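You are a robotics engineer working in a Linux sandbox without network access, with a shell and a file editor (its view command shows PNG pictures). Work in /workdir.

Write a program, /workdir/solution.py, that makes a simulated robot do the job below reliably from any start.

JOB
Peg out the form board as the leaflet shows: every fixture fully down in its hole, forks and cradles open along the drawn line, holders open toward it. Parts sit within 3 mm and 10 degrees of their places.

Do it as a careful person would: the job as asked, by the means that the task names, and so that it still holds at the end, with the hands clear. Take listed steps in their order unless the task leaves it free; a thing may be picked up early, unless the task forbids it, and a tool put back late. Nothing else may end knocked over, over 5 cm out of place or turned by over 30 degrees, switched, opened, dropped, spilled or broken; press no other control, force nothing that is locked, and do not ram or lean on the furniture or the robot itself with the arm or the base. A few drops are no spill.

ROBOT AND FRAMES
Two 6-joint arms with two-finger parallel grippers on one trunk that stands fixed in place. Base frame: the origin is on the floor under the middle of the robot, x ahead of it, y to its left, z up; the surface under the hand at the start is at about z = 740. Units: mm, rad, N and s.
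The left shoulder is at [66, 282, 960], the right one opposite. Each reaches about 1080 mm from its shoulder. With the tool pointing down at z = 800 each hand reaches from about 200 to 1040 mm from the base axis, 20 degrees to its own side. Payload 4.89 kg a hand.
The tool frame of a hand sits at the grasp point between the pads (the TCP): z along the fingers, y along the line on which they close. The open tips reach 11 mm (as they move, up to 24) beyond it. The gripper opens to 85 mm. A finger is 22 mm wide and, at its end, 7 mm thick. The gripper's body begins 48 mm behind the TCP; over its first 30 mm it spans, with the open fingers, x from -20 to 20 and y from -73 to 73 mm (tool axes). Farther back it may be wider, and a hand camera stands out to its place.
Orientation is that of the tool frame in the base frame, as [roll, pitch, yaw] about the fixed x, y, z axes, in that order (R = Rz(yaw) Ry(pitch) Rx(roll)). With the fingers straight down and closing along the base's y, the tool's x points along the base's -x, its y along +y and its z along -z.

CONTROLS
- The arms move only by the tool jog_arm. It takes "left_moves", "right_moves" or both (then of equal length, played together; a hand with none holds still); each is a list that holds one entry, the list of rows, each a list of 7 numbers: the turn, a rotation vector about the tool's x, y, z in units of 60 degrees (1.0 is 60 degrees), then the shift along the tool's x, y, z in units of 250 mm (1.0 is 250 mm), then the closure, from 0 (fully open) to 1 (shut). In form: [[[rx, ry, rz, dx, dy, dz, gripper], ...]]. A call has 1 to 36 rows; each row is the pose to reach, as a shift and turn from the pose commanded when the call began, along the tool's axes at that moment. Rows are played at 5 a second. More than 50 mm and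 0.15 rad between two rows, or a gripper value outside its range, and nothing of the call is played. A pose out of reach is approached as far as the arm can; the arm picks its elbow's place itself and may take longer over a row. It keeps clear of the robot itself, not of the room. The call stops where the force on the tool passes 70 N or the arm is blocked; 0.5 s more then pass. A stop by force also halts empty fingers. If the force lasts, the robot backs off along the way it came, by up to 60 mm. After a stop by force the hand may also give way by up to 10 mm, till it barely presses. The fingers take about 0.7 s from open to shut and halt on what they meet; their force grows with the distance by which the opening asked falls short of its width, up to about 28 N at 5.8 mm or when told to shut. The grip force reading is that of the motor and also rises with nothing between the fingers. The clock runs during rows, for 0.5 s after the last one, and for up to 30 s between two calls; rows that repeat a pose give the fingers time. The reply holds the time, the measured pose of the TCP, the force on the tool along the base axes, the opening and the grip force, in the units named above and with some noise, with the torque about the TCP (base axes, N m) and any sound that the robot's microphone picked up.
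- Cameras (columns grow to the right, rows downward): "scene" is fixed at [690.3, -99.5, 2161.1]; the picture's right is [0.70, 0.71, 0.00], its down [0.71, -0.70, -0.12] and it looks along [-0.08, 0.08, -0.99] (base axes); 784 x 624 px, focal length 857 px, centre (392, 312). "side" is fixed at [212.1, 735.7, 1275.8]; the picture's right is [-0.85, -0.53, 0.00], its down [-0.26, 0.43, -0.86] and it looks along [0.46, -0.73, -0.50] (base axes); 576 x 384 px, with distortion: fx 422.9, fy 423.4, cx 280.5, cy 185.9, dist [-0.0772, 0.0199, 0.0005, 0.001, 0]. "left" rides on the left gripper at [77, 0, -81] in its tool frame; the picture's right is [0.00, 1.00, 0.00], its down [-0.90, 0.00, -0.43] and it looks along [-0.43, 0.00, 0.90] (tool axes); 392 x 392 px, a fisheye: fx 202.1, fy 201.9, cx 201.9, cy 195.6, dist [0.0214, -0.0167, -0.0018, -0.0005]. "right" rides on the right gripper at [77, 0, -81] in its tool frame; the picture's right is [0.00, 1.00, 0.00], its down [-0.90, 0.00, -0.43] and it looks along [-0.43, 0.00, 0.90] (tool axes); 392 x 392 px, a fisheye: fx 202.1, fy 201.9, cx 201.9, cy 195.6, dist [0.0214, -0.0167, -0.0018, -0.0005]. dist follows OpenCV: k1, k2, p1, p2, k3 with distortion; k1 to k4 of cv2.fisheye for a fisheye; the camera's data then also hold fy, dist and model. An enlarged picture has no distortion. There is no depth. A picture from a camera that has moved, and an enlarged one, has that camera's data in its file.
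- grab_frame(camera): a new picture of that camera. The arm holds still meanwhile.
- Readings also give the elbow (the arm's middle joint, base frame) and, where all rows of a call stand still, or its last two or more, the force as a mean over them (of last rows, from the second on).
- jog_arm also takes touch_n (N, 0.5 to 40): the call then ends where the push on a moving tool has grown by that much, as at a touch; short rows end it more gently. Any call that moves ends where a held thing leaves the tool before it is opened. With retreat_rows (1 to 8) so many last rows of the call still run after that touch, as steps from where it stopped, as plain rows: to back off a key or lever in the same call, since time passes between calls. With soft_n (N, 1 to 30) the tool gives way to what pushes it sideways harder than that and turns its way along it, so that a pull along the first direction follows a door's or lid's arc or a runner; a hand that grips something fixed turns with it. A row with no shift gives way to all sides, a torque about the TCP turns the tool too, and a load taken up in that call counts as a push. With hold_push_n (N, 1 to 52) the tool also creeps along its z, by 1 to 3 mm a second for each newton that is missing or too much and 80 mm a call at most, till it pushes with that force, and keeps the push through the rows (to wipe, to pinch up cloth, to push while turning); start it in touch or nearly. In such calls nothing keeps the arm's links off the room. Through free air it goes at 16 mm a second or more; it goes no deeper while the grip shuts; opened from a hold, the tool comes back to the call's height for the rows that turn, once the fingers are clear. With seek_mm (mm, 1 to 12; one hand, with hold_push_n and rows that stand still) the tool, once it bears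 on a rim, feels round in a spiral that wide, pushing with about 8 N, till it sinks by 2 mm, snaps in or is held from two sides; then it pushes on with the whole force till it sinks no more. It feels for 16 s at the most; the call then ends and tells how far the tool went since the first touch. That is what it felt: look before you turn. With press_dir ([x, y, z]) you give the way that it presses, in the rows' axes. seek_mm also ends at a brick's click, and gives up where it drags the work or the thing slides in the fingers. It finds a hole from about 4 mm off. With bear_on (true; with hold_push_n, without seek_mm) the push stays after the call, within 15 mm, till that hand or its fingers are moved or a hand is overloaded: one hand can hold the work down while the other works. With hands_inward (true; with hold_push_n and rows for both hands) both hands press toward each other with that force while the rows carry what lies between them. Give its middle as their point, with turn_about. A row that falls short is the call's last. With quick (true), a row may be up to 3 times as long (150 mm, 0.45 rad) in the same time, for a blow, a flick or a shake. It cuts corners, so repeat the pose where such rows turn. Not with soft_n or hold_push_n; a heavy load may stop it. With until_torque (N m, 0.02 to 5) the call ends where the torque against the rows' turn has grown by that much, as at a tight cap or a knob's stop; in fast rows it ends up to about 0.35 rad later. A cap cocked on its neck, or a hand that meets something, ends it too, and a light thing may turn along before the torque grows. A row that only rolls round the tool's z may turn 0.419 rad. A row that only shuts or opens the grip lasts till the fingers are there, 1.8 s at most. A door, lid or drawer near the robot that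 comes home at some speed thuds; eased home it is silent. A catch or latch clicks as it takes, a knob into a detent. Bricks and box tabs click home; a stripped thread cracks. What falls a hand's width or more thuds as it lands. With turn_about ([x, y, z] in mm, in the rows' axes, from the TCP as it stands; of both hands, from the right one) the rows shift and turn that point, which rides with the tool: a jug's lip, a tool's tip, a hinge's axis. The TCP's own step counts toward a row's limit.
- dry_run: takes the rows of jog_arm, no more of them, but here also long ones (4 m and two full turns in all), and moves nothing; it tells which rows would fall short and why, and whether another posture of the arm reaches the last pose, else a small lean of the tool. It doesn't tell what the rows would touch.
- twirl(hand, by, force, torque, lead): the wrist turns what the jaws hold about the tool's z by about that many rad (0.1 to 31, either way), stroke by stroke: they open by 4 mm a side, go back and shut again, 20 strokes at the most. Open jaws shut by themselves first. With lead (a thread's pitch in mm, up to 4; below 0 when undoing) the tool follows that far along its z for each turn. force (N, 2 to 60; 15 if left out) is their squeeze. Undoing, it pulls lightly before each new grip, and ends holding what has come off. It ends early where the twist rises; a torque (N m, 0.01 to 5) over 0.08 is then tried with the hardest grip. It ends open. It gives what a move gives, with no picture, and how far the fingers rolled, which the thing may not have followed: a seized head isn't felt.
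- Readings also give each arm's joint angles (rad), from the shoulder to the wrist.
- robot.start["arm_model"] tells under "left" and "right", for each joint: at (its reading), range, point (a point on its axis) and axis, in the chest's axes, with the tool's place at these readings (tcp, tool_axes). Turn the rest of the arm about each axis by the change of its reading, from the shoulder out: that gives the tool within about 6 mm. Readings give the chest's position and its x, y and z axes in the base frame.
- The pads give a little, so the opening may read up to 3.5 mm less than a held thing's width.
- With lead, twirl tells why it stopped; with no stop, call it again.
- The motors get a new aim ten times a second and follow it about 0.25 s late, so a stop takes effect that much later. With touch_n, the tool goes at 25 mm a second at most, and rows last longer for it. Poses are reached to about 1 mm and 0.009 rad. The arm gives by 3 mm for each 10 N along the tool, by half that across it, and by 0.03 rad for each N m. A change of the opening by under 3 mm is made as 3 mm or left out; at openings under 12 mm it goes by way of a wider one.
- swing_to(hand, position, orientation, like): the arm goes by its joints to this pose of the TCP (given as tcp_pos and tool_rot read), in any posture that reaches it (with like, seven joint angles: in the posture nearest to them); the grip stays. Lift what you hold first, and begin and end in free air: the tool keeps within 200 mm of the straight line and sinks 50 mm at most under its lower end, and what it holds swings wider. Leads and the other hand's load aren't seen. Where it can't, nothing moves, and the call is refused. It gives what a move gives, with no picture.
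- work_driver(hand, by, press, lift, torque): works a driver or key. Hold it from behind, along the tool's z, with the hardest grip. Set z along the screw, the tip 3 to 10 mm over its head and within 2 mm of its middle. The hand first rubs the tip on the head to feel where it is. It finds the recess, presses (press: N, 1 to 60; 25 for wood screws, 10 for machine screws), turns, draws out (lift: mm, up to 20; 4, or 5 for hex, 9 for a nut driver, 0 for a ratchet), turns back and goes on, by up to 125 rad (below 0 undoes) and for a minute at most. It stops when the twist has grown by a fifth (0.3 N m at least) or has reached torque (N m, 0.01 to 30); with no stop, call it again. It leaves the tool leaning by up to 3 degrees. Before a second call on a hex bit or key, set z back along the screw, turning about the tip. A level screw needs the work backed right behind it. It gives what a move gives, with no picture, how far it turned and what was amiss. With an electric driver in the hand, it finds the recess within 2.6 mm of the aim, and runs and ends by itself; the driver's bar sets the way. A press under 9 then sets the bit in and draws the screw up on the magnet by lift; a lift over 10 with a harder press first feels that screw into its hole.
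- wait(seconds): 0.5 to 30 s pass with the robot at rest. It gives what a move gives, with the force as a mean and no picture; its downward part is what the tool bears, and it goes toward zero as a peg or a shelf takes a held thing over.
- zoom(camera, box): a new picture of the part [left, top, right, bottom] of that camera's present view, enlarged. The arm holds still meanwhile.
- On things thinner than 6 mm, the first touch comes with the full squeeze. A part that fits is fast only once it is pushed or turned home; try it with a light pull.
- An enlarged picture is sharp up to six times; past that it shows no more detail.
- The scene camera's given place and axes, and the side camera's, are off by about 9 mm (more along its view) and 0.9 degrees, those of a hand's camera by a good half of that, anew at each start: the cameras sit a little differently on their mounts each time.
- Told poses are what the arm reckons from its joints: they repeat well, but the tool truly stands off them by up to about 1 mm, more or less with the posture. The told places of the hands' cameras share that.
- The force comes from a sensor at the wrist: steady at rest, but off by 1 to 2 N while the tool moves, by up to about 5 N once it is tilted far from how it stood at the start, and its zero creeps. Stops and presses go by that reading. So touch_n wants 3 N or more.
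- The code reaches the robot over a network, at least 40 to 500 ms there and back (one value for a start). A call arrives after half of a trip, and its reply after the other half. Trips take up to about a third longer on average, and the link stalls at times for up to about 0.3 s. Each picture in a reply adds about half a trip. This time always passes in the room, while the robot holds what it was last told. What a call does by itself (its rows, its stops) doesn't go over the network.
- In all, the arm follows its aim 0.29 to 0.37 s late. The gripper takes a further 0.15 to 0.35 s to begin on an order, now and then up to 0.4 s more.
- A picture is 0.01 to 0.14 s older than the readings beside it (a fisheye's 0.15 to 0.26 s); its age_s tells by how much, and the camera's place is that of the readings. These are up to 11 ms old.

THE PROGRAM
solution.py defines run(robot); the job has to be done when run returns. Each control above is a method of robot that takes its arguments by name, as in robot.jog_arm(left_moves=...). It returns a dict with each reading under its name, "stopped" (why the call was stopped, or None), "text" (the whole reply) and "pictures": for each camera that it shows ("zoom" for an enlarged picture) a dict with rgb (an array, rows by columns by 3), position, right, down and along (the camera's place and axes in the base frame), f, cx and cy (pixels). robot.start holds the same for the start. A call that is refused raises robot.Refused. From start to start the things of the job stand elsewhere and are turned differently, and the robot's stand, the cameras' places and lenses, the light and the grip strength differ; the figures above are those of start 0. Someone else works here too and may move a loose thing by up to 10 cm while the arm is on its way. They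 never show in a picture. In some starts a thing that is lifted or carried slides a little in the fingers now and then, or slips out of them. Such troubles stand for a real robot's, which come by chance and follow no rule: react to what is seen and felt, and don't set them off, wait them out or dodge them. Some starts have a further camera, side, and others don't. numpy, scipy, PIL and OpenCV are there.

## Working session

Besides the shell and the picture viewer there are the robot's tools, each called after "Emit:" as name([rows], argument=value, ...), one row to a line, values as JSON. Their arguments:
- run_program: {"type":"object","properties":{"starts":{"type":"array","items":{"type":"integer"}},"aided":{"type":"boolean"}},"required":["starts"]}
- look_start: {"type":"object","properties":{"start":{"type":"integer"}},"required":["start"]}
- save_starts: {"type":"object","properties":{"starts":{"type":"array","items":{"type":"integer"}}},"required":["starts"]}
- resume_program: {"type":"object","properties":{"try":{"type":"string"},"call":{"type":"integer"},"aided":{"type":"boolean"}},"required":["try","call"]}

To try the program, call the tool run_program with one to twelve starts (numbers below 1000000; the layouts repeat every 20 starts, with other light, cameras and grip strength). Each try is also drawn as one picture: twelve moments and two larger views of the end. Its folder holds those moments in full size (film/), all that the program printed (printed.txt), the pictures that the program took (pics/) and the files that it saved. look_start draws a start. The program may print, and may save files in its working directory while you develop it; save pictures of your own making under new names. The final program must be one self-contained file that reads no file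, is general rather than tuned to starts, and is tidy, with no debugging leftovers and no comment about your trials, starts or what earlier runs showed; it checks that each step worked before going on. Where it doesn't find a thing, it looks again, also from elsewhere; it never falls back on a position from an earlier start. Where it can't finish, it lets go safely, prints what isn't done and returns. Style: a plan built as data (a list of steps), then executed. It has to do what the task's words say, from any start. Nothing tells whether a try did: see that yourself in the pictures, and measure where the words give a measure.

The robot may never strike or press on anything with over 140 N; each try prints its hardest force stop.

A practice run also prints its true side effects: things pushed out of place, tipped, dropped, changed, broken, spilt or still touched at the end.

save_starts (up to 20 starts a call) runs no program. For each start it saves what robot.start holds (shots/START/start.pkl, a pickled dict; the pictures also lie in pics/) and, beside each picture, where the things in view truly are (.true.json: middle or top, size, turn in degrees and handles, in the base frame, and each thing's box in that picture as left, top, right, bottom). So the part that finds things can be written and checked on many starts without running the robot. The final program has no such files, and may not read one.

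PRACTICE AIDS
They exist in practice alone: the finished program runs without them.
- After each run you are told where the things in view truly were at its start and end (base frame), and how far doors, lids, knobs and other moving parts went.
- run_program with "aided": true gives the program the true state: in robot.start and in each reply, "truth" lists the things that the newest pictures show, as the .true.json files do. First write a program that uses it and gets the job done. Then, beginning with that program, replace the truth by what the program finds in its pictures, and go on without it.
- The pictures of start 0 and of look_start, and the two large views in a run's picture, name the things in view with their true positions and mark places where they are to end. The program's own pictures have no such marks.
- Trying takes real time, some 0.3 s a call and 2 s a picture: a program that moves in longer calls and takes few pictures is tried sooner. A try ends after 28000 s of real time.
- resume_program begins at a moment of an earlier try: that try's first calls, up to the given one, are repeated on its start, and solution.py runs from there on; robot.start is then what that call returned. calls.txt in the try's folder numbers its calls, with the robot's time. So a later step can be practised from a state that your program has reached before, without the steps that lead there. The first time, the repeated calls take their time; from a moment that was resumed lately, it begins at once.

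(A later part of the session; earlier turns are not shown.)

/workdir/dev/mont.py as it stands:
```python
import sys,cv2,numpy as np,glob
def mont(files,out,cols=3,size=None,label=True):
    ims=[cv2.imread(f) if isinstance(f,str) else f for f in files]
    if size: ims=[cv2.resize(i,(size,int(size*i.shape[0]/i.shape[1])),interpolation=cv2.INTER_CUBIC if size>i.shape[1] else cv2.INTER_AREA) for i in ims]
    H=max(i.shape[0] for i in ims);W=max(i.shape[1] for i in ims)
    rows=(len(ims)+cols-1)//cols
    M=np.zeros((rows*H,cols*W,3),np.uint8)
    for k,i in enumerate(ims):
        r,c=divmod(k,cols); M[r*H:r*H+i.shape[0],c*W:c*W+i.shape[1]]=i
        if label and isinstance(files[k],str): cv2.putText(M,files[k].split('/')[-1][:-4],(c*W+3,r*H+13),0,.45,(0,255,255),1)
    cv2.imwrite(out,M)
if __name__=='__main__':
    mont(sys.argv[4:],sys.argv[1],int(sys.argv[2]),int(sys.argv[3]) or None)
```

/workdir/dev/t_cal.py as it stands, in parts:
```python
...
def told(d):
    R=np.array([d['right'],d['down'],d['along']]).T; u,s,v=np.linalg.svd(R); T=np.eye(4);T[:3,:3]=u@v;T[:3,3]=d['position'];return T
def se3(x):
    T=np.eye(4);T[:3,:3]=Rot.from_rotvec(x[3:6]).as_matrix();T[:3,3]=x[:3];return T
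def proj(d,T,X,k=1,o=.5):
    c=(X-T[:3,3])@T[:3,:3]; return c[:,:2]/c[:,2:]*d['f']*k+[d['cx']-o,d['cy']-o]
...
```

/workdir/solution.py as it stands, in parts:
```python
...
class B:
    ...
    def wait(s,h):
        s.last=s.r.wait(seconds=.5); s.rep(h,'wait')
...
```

View /tmp/a.png

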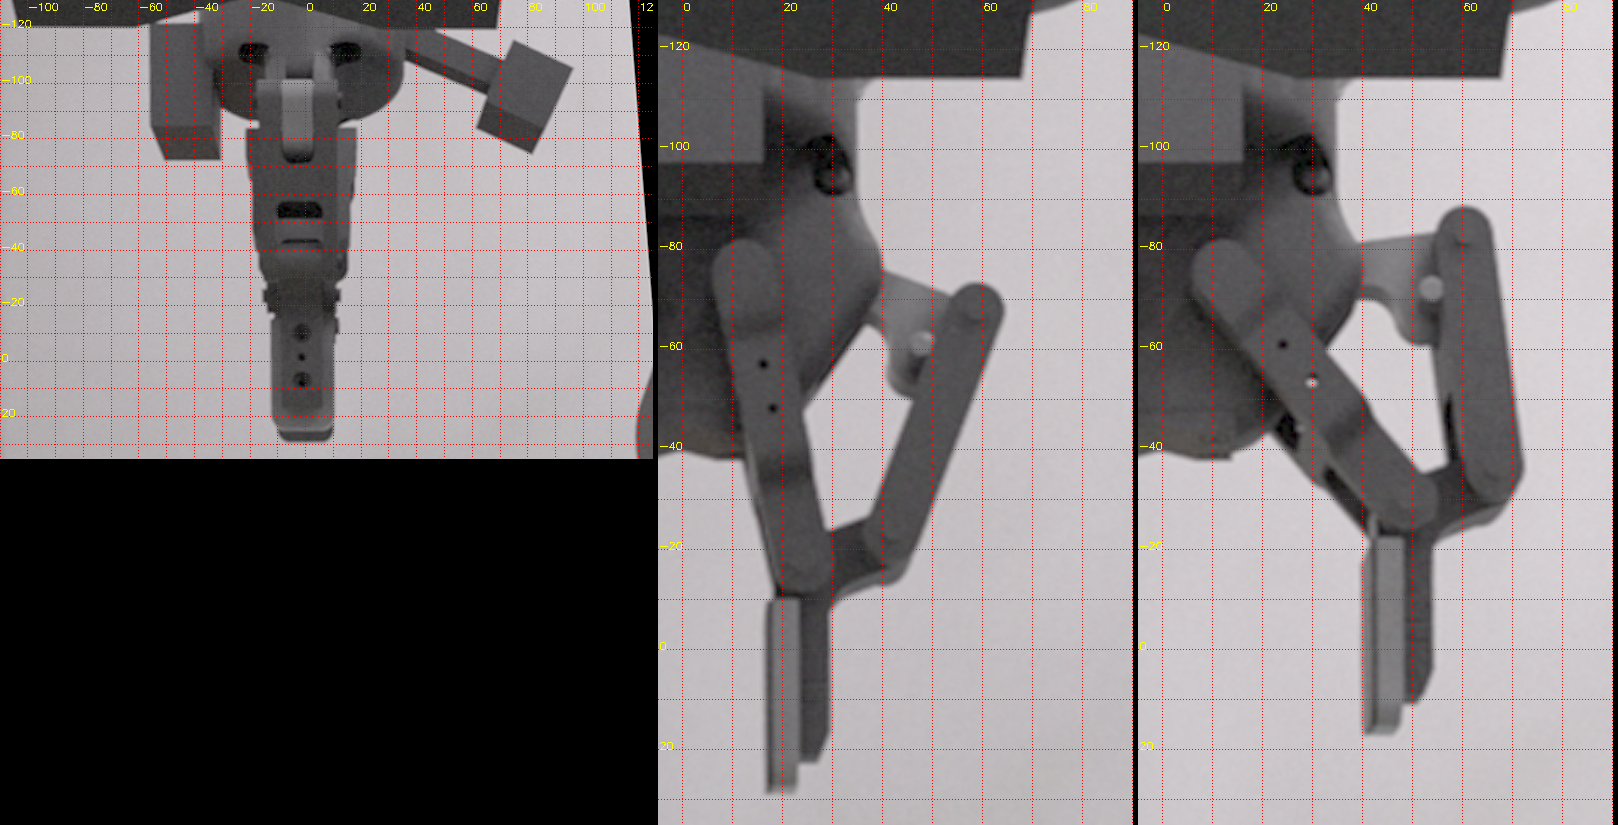

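```bash
cd /workdir/dev; cat > /tmp/t.py <<'E'
import sys; sys.path.insert(0,'/workdir/dev')
from t_cal import *
for st,b,uv in((9,(605,80),[(230,444),(233,168),(350,439),(344,226)]),(2,(655,-20),[(143,439),(168,176),(284,444),(289,236)])):
    d=pickle.load(open(f'../shots/{st}/start.pkl','rb'))['pictures']['scene'];T=told(d)
    def res(x):
        W,S,l,cx,cy,a=x;L=np.array([(S*np.sin(l),W/2,S*np.cos(l)),(S*np.sin(l),-W/2,S*np.cos(l)),(0,W/2,0),(0,-W/2,0)])
        return (proj(d,T,L@Rot.from_euler('z',a).as_matrix().T+[cx,cy,740])-uv).ravel()
    r=least_squares(res,[400,280,.4,800,0,0]);print(r.x[:2].round(),np.degrees(r.x[2]).round(1),(r.x[3:5]-b).round(),np.degrees(r.x[5]).round(1),r.fun.round(1))
E
python3 /tmp/t.py
cat > s1_geom.py <<'E'
# ------------------------------------------------------------------ geometry

UP = np.array([0.0, 0.0, 1.0])


def unit(v):
    v = np.asarray(v, float)
    return v / np.maximum(np.linalg.norm(v, axis=-1, keepdims=True), 1e-9)


def turn(axis, degrees):
    return Rotation.from_euler(axis, degrees, degrees=True).as_matrix()


def pose(position=(0, 0, 0), axes=None):
    """A 4 x 4 pose."""
    T = np.eye(4)
    T[:3, 3] = position
    if axes is not None:
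        T[:3, :3] = axes
    return T


def nudge(x):
    """The pose for a shift x[:3] and a rotation vector x[3:6]."""
    return pose(x[:3], Rotation.from_rotvec(x[3:6]).as_matrix())


def shifted(T, by):
    """T (or a stack of poses), moved by a vector of the base frame."""
    T = np.array(T)
    T[..., :3, 3] += by
    return T


def inverse(T):
    return np.linalg.inv(T)


def apply(T, points):
    return np.asarray(points, float) @ T[:3, :3].T + T[:3, 3]


def angle_between(A, B):
    """Degrees between the orientations of two poses."""
    return np.degrees(np.arccos(np.clip((np.sum(A[:3, :3] * B[:3, :3]) - 1) / 2, -1, 1)))


def lean(T):
    """Degrees by which the z axis of T stands off the upright."""
    return np.degrees(np.arccos(np.clip(T[..., 2, 2], -1, 1)))


def distance(A, B):
    return float(np.linalg.norm(A[:3, 3] - B[:3, 3]))


def block(x, y, z):
    """Corners of a box, from its three ranges."""
    return np.array([(a, b, c) for a in x for b in y for c in z], float)


def disc(radius, z, sides=24):
    a = np.arange(sides) * 2 * np.pi / sides
    return np.array([(radius * np.cos(t), radius * np.sin(t), h) for t in a for h in z])


def prism(x, outline):
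    """A convex (y, z) outline, drawn out along x."""
    return np.array([(a, b, c) for a in x for b, c in outline], float)


def box(x, y, z, frame=None):
    """A collision box (pose of its middle, half sizes), from its ranges in a frame."""
    low, high = np.sort([x, y, z], axis=1).T
    middle = pose((low + high) / 2)
    return (middle if frame is None else frame @ middle), (high - low) / 2


def moved(T, boxes):
    return [(T @ middle, half) for middle, half in boxes]


def box_gaps(A, a, B, b):
    """Gaps between pairs of boxes by the separating axis test; below zero they overlap."""
    R = np.einsum('nki,nkj->nij', A[:, :3, :3], B[:, :3, :3])
    t = np.einsum('nki,nk->ni', A[:, :3, :3], B[:, :3, 3] - A[:, :3, 3])
    Q = np.abs(R)
    gap = np.maximum((np.abs(t) - a - np.einsum('nij,nj->ni', Q, b)).max(1),
                     (np.abs(np.einsum('ni,nij->nj', t, R)) - b - np.einsum('nij,ni->nj', Q, a)).max(1))
    p, q = [1, 2, 0], [2, 0, 1]
    cross = (np.abs(t[:, q, None] * R[:, p] - t[:, p, None] * R[:, q])
             - a[:, p, None] * Q[:, q] - a[:, q, None] * Q[:, p]
             - b[:, None, p] * Q[:, :, q] - b[:, None, q] * Q[:, :, p])
    length = np.sqrt(np.maximum(1 - R * R, 1e-9))
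    return np.maximum(gap, np.where(length > 0.02, cross / length, -1e9).max((1, 2)))


class Obstacles:
    """A set of boxes that tells how far other boxes and balls keep from it."""

    FAR = 30.0

    def __init__(self, boxes):
        self.frames = np.array([frame for frame, _ in boxes])
        self.halves = np.array([half for _, half in boxes])

    def point_gaps(self, points):
        """Distance of each point (rows) from each box (columns)."""
        axes = self.frames[:, :3, :3]
        local = (points @ axes.transpose(1, 0, 2).reshape(3, -1)).reshape(len(points), -1, 3)
        over = np.abs(local - np.einsum('mk,mki->mi', self.frames[:, :3, 3], axes)) - self.halves
        return np.linalg.norm(np.maximum(over, 0), axis=2)

    def ball_room(self, centres, radii):
        """Least gap for each row of balls."""
        gaps = self.point_gaps(centres.reshape(-1, 3)).min(1).reshape(centres.shape[:2])
        return np.minimum((gaps - radii).min(1), self.FAR)

    def box_room(self, frames, halves):
        """Least gap for each row of boxes."""
        count, each = frames.shape[:2]
        frames = frames.reshape(-1, 4, 4)
        halves = np.broadcast_to(halves, (count, each, 3)).reshape(-1, 3)
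        rough = self.point_gaps(frames[:, :3, 3]) - np.linalg.norm(halves, axis=1)[:, None]
        i, j = np.nonzero(rough < self.FAR)
        room = np.full(count, self.FAR)
        if len(i):
            gaps = box_gaps(frames[i], halves[i], self.frames[j], self.halves[j])
            np.minimum.at(room, i // each, np.maximum(gaps, rough[i, j]))
        return room


class Solid:
    """A union of convex pieces, with points along its edges for matching it to pictures."""

    def __init__(self, pieces, step=1.5):
        self.pieces = [np.asarray(piece, float) for piece in pieces]
        self.corners = np.vstack(self.pieces)
        self.middle = (self.corners.min(0) + self.corners.max(0)) / 2
        self.radius = np.linalg.norm(self.corners - self.middle, axis=1).max()
        faces = [self._faces(piece) for piece in self.pieces]
        self.planes = np.vstack(faces)
        self.first_plane = np.cumsum([0] + [len(f) for f in faces[:-1]])
        rows = [row for k, piece in enumerate(self.pieces) for row in self._edges(piece, faces[k], step, k)]
        point, along, one, two, owner = (np.array(column) for column in zip(*rows))
        out_one, out_two = np.cross(along, two), np.cross(along, one)
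        out_one *= np.sign(np.sum(out_one * one, 1))[:, None]
        out_two *= np.sign(np.sum(out_two * two, 1))[:, None]
        # A face that lies against another piece makes the edge a seam or an inner corner.
        covered_one = self.contains(point + 0.05 * one - 0.1 * out_two)
        covered_two = self.contains(point + 0.05 * two - 0.1 * out_one)
        inner = self.contains(point + 0.1 * (one + two))
        keep = ~(covered_one & covered_two)
        self.point, self.along, self.owner = point[keep], along[keep], owner[keep]
        self.one = np.where(covered_one[:, None], two, one)[keep]
        self.two = np.where(covered_two[:, None], one, two)[keep]
        self.seam = ((covered_one | covered_two) & ~inner)[keep]
        self.smooth = (np.sum(one * two, 1) > 0.955)[keep] & (np.bincount(owner)[owner] > 0)[keep]
        self.outward = unit(self.one + self.two)

    @staticmethod
    def _faces(piece):
        planes = ConvexHull(piece).equations
        _, first = np.unique(np.round(planes, 4) + 0.0, axis=0, return_index=True)
        return planes[first]

    @staticmethod
    def _edges(piece, faces, step, owner):
        on = np.abs(piece @ faces[:, :3].T + faces[:, 3]) < 1e-4
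        for i, j in itertools.combinations(range(len(faces)), 2):
            ends = piece[on[:, i] & on[:, j]]
            if len(ends) == 2:
                count = max(1, round(np.linalg.norm(ends[1] - ends[0]) / step))
                for s in (np.arange(count) + 0.5) / count:
                    yield ends[0] + s * (ends[1] - ends[0]), unit(ends[1] - ends[0]), faces[i, :3], faces[j, :3], owner

    def contains(self, points):
        height = points @ self.planes[:, :3].T + self.planes[:, 3]
        return (np.maximum.reduceat(height, self.first_plane, axis=1) < 0).any(1)

    def hides(self, points, eye):
        """Which points the solid hides from the eye, all in its own frame."""
        at_point = points @ self.planes[:, :3].T + self.planes[:, 3]
        at_eye = self.planes[:, :3] @ eye + self.planes[:, 3]
        share = at_point / np.where(np.abs(at_point - at_eye) < 1e-9, 1e-9, at_point - at_eye)
        enter = np.where(at_point > 0, np.where(at_eye > 0, 2.0, share), 0.0)
        leave = np.where((at_point <= 0) & (at_eye > 0), share, 1.0)
        return (np.maximum.reduceat(enter, self.first_plane, axis=1)
                < np.minimum.reduceat(leave, self.first_plane, axis=1)).any(1)
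E
cat > s3_arm.py <<'E'
# ------------------------------------------------------------------ the arms

TOOL_DOWN = np.diag([-1.0, 1.0, -1.0])
CAMERA_MOUNT = pose((77, 0, -81), turn('y', -25.5) @ turn('z', 90))
FULL_OPENING = 85.3


def tip_reach(opening):
    """How far the fingertips stand beyond the TCP at an opening."""
    return np.sqrt(57.15 ** 2 - (np.asarray(opening) / 2 - 4.9) ** 2) - 32.8


def finger_boxes(opening):
    """Pads and the ribs behind them, in the tool frame."""
    tip, inner = float(tip_reach(opening)), opening / 2
    return [part for side in (-1, 1) for part in (
        box((-11, 11), (side * inner, side * (inner + 7)), (tip - 38, tip)),
        box((-8, 8), (side * inner, side * (inner + 10.5)), (tip - 38, tip - 5)),
        box((-8, 8), (side * inner, side * (inner + 13)), (tip - 38, tip - 9)))]


def body_boxes(opening, extra=0.0):
    """Knuckles, palm and the boxes on the gripper, in the tool frame."""
    root, outer = float(tip_reach(opening)) - 38, opening / 2 + 31
    boxes = [box((-16, 16), (-outer, outer), (-48, root)),
             box((-20, 20), (-73, 73), (-92, -48)),
             box((-20, 20), (-outer - 10, outer + 10), (-48, root - 18)),
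             box((-57, -25), (-18, 18), (-125, -77)),
             box((-13, 13), (-17, 17), (-17, 17), pose((80, 0, -95), turn('y', -25.5))),
             box((25, 70), (-8, 8), (-125, -95))]
    return [(frame, half + extra) for frame, half in boxes]


@functools.lru_cache(maxsize=None)
def hand_boxes(opening):
    """Frames and half sizes of the whole hand; its body is given some air."""
    boxes = finger_boxes(opening) + body_boxes(opening, extra=2.0)
    return np.array([frame for frame, _ in boxes]), np.array([half for _, half in boxes])


class Kinematics:
    """Closed-form reach of one arm with its elbow up, built from the robot's own model."""

    MOST_ROLL = 2.95

    def __init__(self, model, chest, chest_axes):
        points = np.array(model['point']) @ chest_axes + chest
        axes = np.array(model['axis']) @ chest_axes
        across = unit(axes[1])
        in_plane = lambda v: np.linalg.norm(v - (v @ across) * across)
        wrist = points[5] + axes[5] * ((points[6] - points[5]) @ axes[5])
        self.base = np.array([points[0][0], points[0][1], points[1][2]])
        self.sideways = (wrist - self.base) @ across
        self.hand = np.linalg.norm(np.array(model['tcp']) @ chest_axes + chest - wrist)
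        self.knuckle = in_plane(wrist - points[4])
        self.upper, self.lower = in_plane(points[3] - points[1]), in_plane(points[4] - points[3])

    def _plane(self, position, pointing):
        """Wrist centre, the arm plane's forward and sideways axes, and the fifth joint's axis."""
        wrist = position - self.hand * pointing
        flat = (wrist - self.base)[:, :2]
        radius = np.maximum(np.linalg.norm(flat, axis=1), abs(self.sideways) + 1)
        heading = np.arctan2(flat[:, 1], flat[:, 0]) - np.arcsin(self.sideways / radius)
        forward = np.stack([np.cos(heading), np.sin(heading), 0 * heading], 1)
        across = np.cross(UP, forward)
        return wrist, forward, across, unit(np.cross(pointing, across))

    def roll(self, T):
        """The last joint's angle for a stack of tool poses."""
        fifth = self._plane(T[:, :3, 3], T[:, :3, 2])[3]
        return np.arctan2(np.sum(fifth * T[:, :3, 1], 1), -np.sum(fifth * T[:, :3, 0], 1))

    def line(self, A, B, step, turn_step):
        """Poses from A (left out) to B on a straight line that keeps the last joint off its ends."""
        rolls = self.roll(np.array([A, B]))
        swing = np.arccos(np.clip(A[:3, 2] @ B[:3, 2], -1, 1)) + abs(rolls[1] - rolls[0])
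        count = int(max(1, np.ceil(distance(A, B) / step), np.ceil(swing / turn_step)))
        s = np.arange(1, count + 1)[:, None] / count
        position = A[:3, 3] + s * (B[:3, 3] - A[:3, 3])
        pointing = unit(A[:3, 2] + s * (B[:3, 2] - A[:3, 2]))
        fifth = self._plane(position, pointing)[3]
        roll = rolls[0] + s * (rolls[1] - rolls[0])
        x = -fifth * np.cos(roll) - np.cross(pointing, fifth) * np.sin(roll)
        T = np.tile(np.eye(4), (count, 1, 1))
        T[:, :3] = np.stack([x, np.cross(pointing, x), pointing, position], 2)
        return T

    def links(self, T):
        """For a stack of tool poses: which are in easy reach, and balls round wrist and forearm."""
        position, pointing = T[:, :3, 3], T[:, :3, 2]
        wrist, forward, across, fifth = self._plane(position, pointing)
        knuckle = wrist - self.knuckle * fifth
        end = knuckle - self.sideways * across
        out, rise = np.sum((end - self.base) * forward, 1), end[:, 2] - self.base[2]
        span = np.hypot(out, rise)
        reached = ((span < self.upper + self.lower - 12) & (out > 250) & (np.abs(self.roll(T)) < self.MOST_ROLL)
                   & (np.abs(np.sum(pointing * across, 1)) < 0.92))
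        cosine = (self.upper ** 2 + span ** 2 - self.lower ** 2) / (2 * self.upper * span)
        slope = np.arctan2(rise, out) + np.arccos(np.clip(cosine, -1, 1))
        elbow = self.base + self.upper * (np.cos(slope)[:, None] * forward + np.sin(slope)[:, None] * UP)
        balls = ([position - back * pointing for back in (115, 150, 195, 242, 265)]
                 + [knuckle + s * fifth for s in (50, 0, -20)] + [(knuckle + end) / 2]
                 + [end + s * (elbow - end) for s in (0, 0.2, 0.4, 0.7, 1)])
        return reached, np.stack(balls, 1), np.array([44, 48, 50, 54, 50, 54, 56, 52, 56, 62, 56, 56, 60, 75.0])


class Arm:
    """One arm: its readings, the pose it was last told, and moves to poses of the base frame."""

    def __init__(self, robot, name):
        start = robot.start
        self.robot, self.name = robot, name
        self.side = 1 if name == 'left' else -1
        self.kinematics = Kinematics(start['arm_model'][name], np.array(start['chest position']),
                                     np.array(start['chest axes']))
        self.lens = start['pictures'][name]
        self.mount = CAMERA_MOUNT
        self.closure = 0.0
        self.read(start)
        self.told = self.pose

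    def read(self, reply):
        self.reply = reply
        self.pose = pose(reply[self.name + '_tcp_pos'],
                         Rotation.from_euler('xyz', reply[self.name + '_tool_rot']).as_matrix())
        self.opening = float(reply[self.name + '_gripper_width'])
        self.force = np.array(reply[self.name + '_wrist_force'], float)

    def _play(self, poses, **options):
        steps = inverse(self.told) @ np.array(poses)
        rows = np.column_stack([Rotation.from_matrix(steps[:, :3, :3]).as_rotvec() / (np.pi / 3),
                                steps[:, :3, 3] / 250, np.full(len(steps), self.closure)])
        self.read(self.robot.jog_arm(**{self.name + '_moves': [rows.tolist()]}, **options))
        stopped = self.reply['stopped']
        self.told = self.pose if stopped else poses[-1]
        return not stopped

    def follow(self, waypoints, step=32.0, **options):
        """Go through the waypoints on straight lines. True if nothing stopped the arm."""
        poses, here = [], self.told
        for there in waypoints:
            poses += list(self.kinematics.line(here, there, step, 0.09)) + [there]
            here = there
        goal, start = poses[-1], self.told
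        poses.append(goal)
        for k in range(0, len(poses), 26):
            if not self._play(poses[k:k + 26], **options):
                return False
        for _ in range(3):
            if distance(self.pose, goal) < 1.2 or options:
                break
            self.read(self.robot.wait(seconds=0.5))
        arrived = distance(self.pose, goal) < 5 and angle_between(self.pose, goal) < 2
        # Taking the reading as the new reference cancels the arm's sag on the next short move.
        if distance(start, goal) > 3 and not options:
            self.told = pose(self.pose[:3, 3], self.told[:3, :3] if arrived else self.pose[:3, :3])
        return arrived

    def set_opening(self, opening):
        self.closure = float(np.clip(1 - opening / FULL_OPENING, 0, 1))
        self._play([self.told] * 3)

    def camera(self, tool=None):
        return (self.pose if tool is None else tool) @ self.mount

    def zoom(self, centre, radius):
        """An enlarged picture of the ball round centre."""
        v = apply(inverse(self.camera()), centre)
        off_axis = np.arctan2(np.hypot(v[0], v[1]), v[2])
        middle = np.array([self.lens['cx'], self.lens['cy']]) + self.lens['f'] * off_axis * unit(v[:2])
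        size = self.lens['rgb'].shape[0]
        half = float(np.clip(self.lens['f'] * np.arctan(radius / np.linalg.norm(v)), size / 12, size * 0.3))
        u, w = np.clip(middle, half, size - half)
        reply = self.robot.zoom(camera=self.name, box=[round(u - half), round(w - half), round(u + half), round(w + half)])
        picture = reply['pictures']['zoom']
        tool = pose(self.pose[:3, 3], picture_axes(picture) @ CAMERA_MOUNT[:3, :3].T)
        return View(picture, tool @ self.mount, tool, self.opening)
E
cat > s0_head.py <<'E'
import functools
import itertools

import cv2
import numpy as np
from scipy.optimize import least_squares
from scipy.spatial import ConvexHull
from scipy.spatial.transform import Rotation

E
cat > x_view.py <<'E'
import pickle
def picture_axes(picture):
    u, _, v = np.linalg.svd(np.array([picture['right'], picture['down'], picture['along']], float).T)
    return u @ v
PICS=[]
TAG=['']
class View:
    def __init__(s,picture,camera,tool=None,opening=None):
        PICS.append(dict(picture,tool=tool,opening=opening,tag=TAG[0]))
LOG=open('log.txt','w')
def log(*a): print(*a,file=LOG,flush=True)
def run(robot):
    c=np.array([t for t in robot.start['truth'] if t['name']=='form board'][0]['centre'])+[0,0,9]
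    arms=[Arm(robot,'left'),Arm(robot,'right')]
    def go(a,T):
        ok=a.follow([T]); log(a.name,T[:3,3].round(),ok,(a.pose[:3,3]-T[:3,3]).round(1),angle_between(a.pose,T).round(2),a.reply['stopped'],a.reply['time'],a.kinematics.links(T[None])[0],a.kinematics.roll(T[None]).round(3),a.reply[a.name+'_joint angles'][6])
    park=lambda a:pose((430,520*a.side,1020),TOOL_DOWN)
    for a in arms: go(a,park(a))
    TAG[0]='scene'; View(robot.grab_frame(camera='scene')['pictures']['scene'],None)
    for a in arms:
        s=a.side
        TAG[0]=a.name+' wide'
        go(a,pose(c+[-90,60*s,290],TOOL_DOWN)); a.zoom(c+[60,0,0],330)
        TAG[0]=a.name+' cal'
        for yaw,tilt,side,dist,dx,dy in [(0,10,0,330,-20,40),(0,-20,0,230,0,0),(0,15,25,200,-40,60),(0,15,-25,280,-40,30),(80,5,0,190,-45,40),(-80,5,0,250,-45,60),(0,5,0,180,-40,110)]:
            R=turn('z',yaw)@TOOL_DOWN@turn('y',tilt)@turn('x',side)
            X=c+[dx,dy*s,0]
            cam=X-dist*(R@turn('y',-34)@UP)
            go(a,pose(cam-R@CAMERA_MOUNT[:3,3],R)); a.zoom(X,dist*.4)
        X=c+[10,315*s,0]
        for k,(dx,dy) in enumerate([(-190,-110),(-190,110),(20,110),(-20,-20)]):
            TAG[0]=a.name+' survey%d'%k
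            go(a,pose(c+[dx+77,315*s+dy*s,260 if k<3 else 300],TOOL_DOWN))
            for tx in(-95,105):
                a.zoom(X+[tx,0,0],150)
        go(a,park(a))
    pickle.dump(dict(pics=PICS,truth=robot.start['truth']),open('pics.pkl','wb'))
E
cat s0_head.py s1_geom.py s3_arm.py x_view.py > ../solution.py
```

```text
[425. 295.] 30.9 [147.   5.] -2.7 [-0.5 -0.7  0.6  0.   1.   0.8 -1.  -0. ]
[432. 297.] 32.1 [150.  27.] -0.7 [-0.  -0.2  0.   0.   0.1  0.3 -0.1 -0.1]
```

Emit:
run_program(starts=[0], aided=true)

```text
start 0: the program ran to its end; ended at 110 s after 63 calls; force stops 0; side effects: none; picture: runs/006_start0/film.png
truly, at the start (base frame, mm): form board middle [655.0, -20.0, 749.0], turned -90.0 degrees; plug holder middle [537.0, 292.0, 761.0], turned -8.0 degrees; plug holder middle [569.0, 401.0, 750.0], turned -167.0 degrees; plug holder middle [683.0, 225.0, 770.0], turned -90.0 degrees; switch holder middle [571.0, 225.0, 770.0], turned -180.0 degrees; switch holder middle [686.0, 386.0, 754.0], turned -1.0 degrees; switch holder middle [739.0, 275.0, 770.0], turned 180.0 degrees; ferrite cradle middle [809.0, 214.0, 753.0], turned 23.0 degrees; ferrite cradle middle [627.0, 225.0, 768.0], turned 0.0 degrees; corner post middle [553.0, -233.0, 766.0], turned 155.0 degrees; corner post middle [498.0, -367.0, 750.0], turned -87.0 degrees; corner post middle [558.0, -414.0, 750.0], turned -87.0 degrees; corner post middle [717.0, -232.0, 766.0], turned -119.0 degrees; routing fork middle [683.0, -365.0, 777.0], turned -90.0 degrees; routing fork middle [739.0, -315.0, 777.0], turned 0.0 degrees; routing fork middle [571.0, -315.0, 777.0], turned -90.0 degrees
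truly, at the end (base frame, mm): form board middle [655.0, -20.0, 749.0], turned -90.0 degrees; plug holder middle [537.0, 292.0, 761.0], turned -8.0 degrees; plug holder middle [569.0, 401.0, 750.0], turned -167.0 degrees; plug holder middle [683.0, 225.0, 770.0], turned -90.0 degrees; switch holder middle [571.0, 225.0, 770.0], turned -180.0 degrees; switch holder middle [686.0, 386.0, 754.0], turned -1.0 degrees; switch holder middle [739.0, 275.0, 770.0], turned 180.0 degrees; ferrite cradle middle [809.0, 214.0, 753.0], turned 23.0 degrees; ferrite cradle middle [627.0, 225.0, 768.0], turned 0.0 degrees; corner post middle [553.0, -233.0, 766.0], turned 155.0 degrees; corner post middle [498.0, -367.0, 750.0], turned -87.0 degrees; corner post middle [558.0, -414.0, 750.0], turned -87.0 degrees; corner post middle [717.0, -232.0, 766.0], turned -119.0 degrees; routing fork middle [683.0, -365.0, 777.0], turned -90.0 degrees; routing fork middle [739.0, -315.0, 777.0], turned 0.0 degrees; routing fork middle [571.0, -315.0, 777.0], turned -90.0 degrees
```

```bash
cd /workdir/dev; cat ../runs/006_start0/log.txt | cut -c1-120 | head -16; cat > /tmp/t.py <<'E'
import sys; sys.path.insert(0,'/workdir/dev')
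from t_cal import *
from mont import mont
D=pickle.load(open('../runs/006_start0/pics.pkl','rb'));P=D['pics']
mont([d['rgb'][:,:,::-1] for d in P if 'surv' in d['tag'] or 'wide' in d['tag']],'/tmp/a.png',6,300)
M=np.eye(4);M[:3,3]=77,0,-81;M[:3,:3]=Rot.from_euler('y',-25.5,degrees=True).as_matrix()@Rot.from_euler('z',90,degrees=True).as_matrix()
for mode in('cam','tool'):
  tl=told if mode=='cam' else (lambda d:d['tool']@M)
  for h in('left','right'):
    V=[d for d in P if d['tag']==h+' cal']
    g=np.array([(r-2,c-3.5) for r in range(5) for c in range(8)])
    x=np.r_[np.zeros(6),655,-20,758,0,0,0,45,45,1,.5]
    def holes(x): return (se3(x[6:12])@np.c_[g*x[12:14],np.zeros(40),np.ones(40)].T).T[:,:3]
    for it in range(3):
        obs=[];sz=[]
        for d in V:
            T=tl(d)@se3(x[:6]);H=holes(x);gray=d['rgb'].astype(np.float32).mean(2)
            for i,hh in enumerate(H):
                s=np.arange(-16,16.01,.2);X,Y=np.meshgrid(s,s,indexing='ij')
                uv=proj(d,T,hh+np.c_[X.ravel(),Y.ravel(),0*X.ravel()]).astype(np.float32).reshape(len(s),len(s),2)
                if uv.min()<-15 or uv.max()>406: continue
                pa=cv2.remap(gray,uv,None,cv2.INTER_CUBIC,borderMode=cv2.BORDER_REPLICATE)
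                bg=np.percentile(pa,70)
                if bg<120: continue
                m=cv2.morphologyEx((pa<bg*.72).astype(np.uint8),cv2.MORPH_OPEN,np.ones((28,28)))
                n,l,st,ce=cv2.connectedComponentsWithStats(m)
                if n!=2 or not 1500<st[1,4]<2900: continue
                a,b=int(ce[1][1]),int(ce[1][0])
                if min(a,b)<34 or max(a,b)>len(s)-35: continue
                e=[]
                for q,c0,c1 in((pa,a,b),(pa.T,b,a)):
                    pr=np.c_[q[:,c1-19:c1-11],q[:,c1+12:c1+20]].mean(1);gr=np.gradient(pr)
                    for sg in(-1,1):
                        w=np.arange(c0+sg*23-8,c0+sg*23+9);v=np.maximum(sg*gr[w],0)**3;e.append((w*v).sum()/v.sum()*.2-16)
                sz.append((e[1]-e[0],e[3]-e[2]))
                obs.append((d,i,proj(d,T,hh+np.array([[(e[0]+e[1])/2,(e[2]+e[3])/2,0]]))[0]))
        def res(x):
            H=holes(x);F=se3(x[:6]);return np.concatenate([proj(d,tl(d)@F,H[i:i+1],1,.5)[0]-u for d,i,u in obs])
        r=least_squares(res,x,loss='soft_l1',x_scale='jac');x=r.x
    print(mode,h,len(obs),'rms',r.fun.std().round(2),'fix',x[:3].round(2),np.degrees(x[3:6]).round(2),'board',x[6:9].round(2),np.degrees(x[9:12]).round(2),x[12:14].round(3),'hole',np.median(sz,0).round(2))
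E
python3 /tmp/t.py
```

```text
left [ 430.  520. 1020.] True [ 0.   0.2 -0.6] 0.38 None 3.4 [ True] [0.621] -0.621
right [ 430. -520. 1020.] True [-0.7  0.2  0. ] 0.1 None 6.6 [ True] [-0.621] -0.623
left [ 565.   40. 1048.] True [-0.5  0.3  0.3] 0.25 None 11.2 [ True] [-0.431] 0.428
left [563.  20. 966.] True [ 0.2 -0.4 -0.3] 0.31 None 13.2 [ True] [-0.428] 0.426
left [569. -20. 843.] True [0.  0.4 0.8] 0.16 None 16.2 [ True] [-0.552] 0.552
left [601.  76. 841.] True [-0.1 -0.1 -0.3] 0.1 None 20.2 [ True] [-0.19] 0.192
left [574. -54. 911.] True [ 0.2 -0.6  0. ] 0.18 None 24.6 [ True] [-0.615] 0.618
left [606.  -2. 837.] True [ 0.4  0.3 -0.2] 0.34 None 30.1 [ True] [-1.83] 1.826
left [601.  91. 889.] True [-0.5 -0.3  0.4] 0.16 None 39.1 [ True] [1.032] -1.028
left [597.  90. 828.] True [ 0.3 -0.3 -0.4] 0.32 None 43.9 [ True] [-0.324] 0.319
left [ 542.  185. 1018.] True [-0.2  0.4  0. ] 0.34 None 46.7 [ True] [-0.201] 0.195
left [ 542.  405. 1018.] True [ 0.1  0.1 -0.3] 0.35 None 49.6 [ True] [0.25] -0.257
left [ 752.  405. 1018.] True [ 0.  -0.2  0.3] 0.34 None 52.5 [ True] [0.173] -0.178
left [ 712.  275. 1058.] True [-0.7 -0.5  0.2] 0.29 None 55.1 [ True] [-0.017] 0.021
left [ 430.  520. 1020.] True [ 0.9  0.4 -0.1] 0.15 None 59.0 [ True] [0.621] -0.618
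right [ 565.  -80. 1048.] True [ 0.4  0.1 -0.2] 0.25 None 63.2 [ True] [0.371] 0.37
cam left 121 rms 0.13 fix [-3.91 -0.19  0.2 ] [-0.12  0.19 -0.05] board [654.71 -19.63 758.17] [ 0.03 -0.03 -0.05] [44.938 44.943] hole [8.79 8.85]
cam right 122 rms 0.27 fix [ 3.53 -2.03  0.35] [-0.41 -0.2   0.15] board [656.7  -21.74 758.92] [ 0.01 -0.17  0.  ] [44.989 44.991] hole [9.07 9.09]
tool left 121 rms 0.09 fix [-3.39  0.    0.31] [-0.09  0.11 -0.29] board [655.02 -19.9  757.89] [-0.09 -0.03  0.16] [44.914 44.928] hole [8.78 8.85]
tool right 122 rms 0.21 fix [ 3.67 -1.98 -0.16] [-0.4  -0.25  0.2 ] board [655.95 -20.88 758.54] [-0.01 -0.12 -0.07] [45.097 45.095] hole [9.09 9.12]
```

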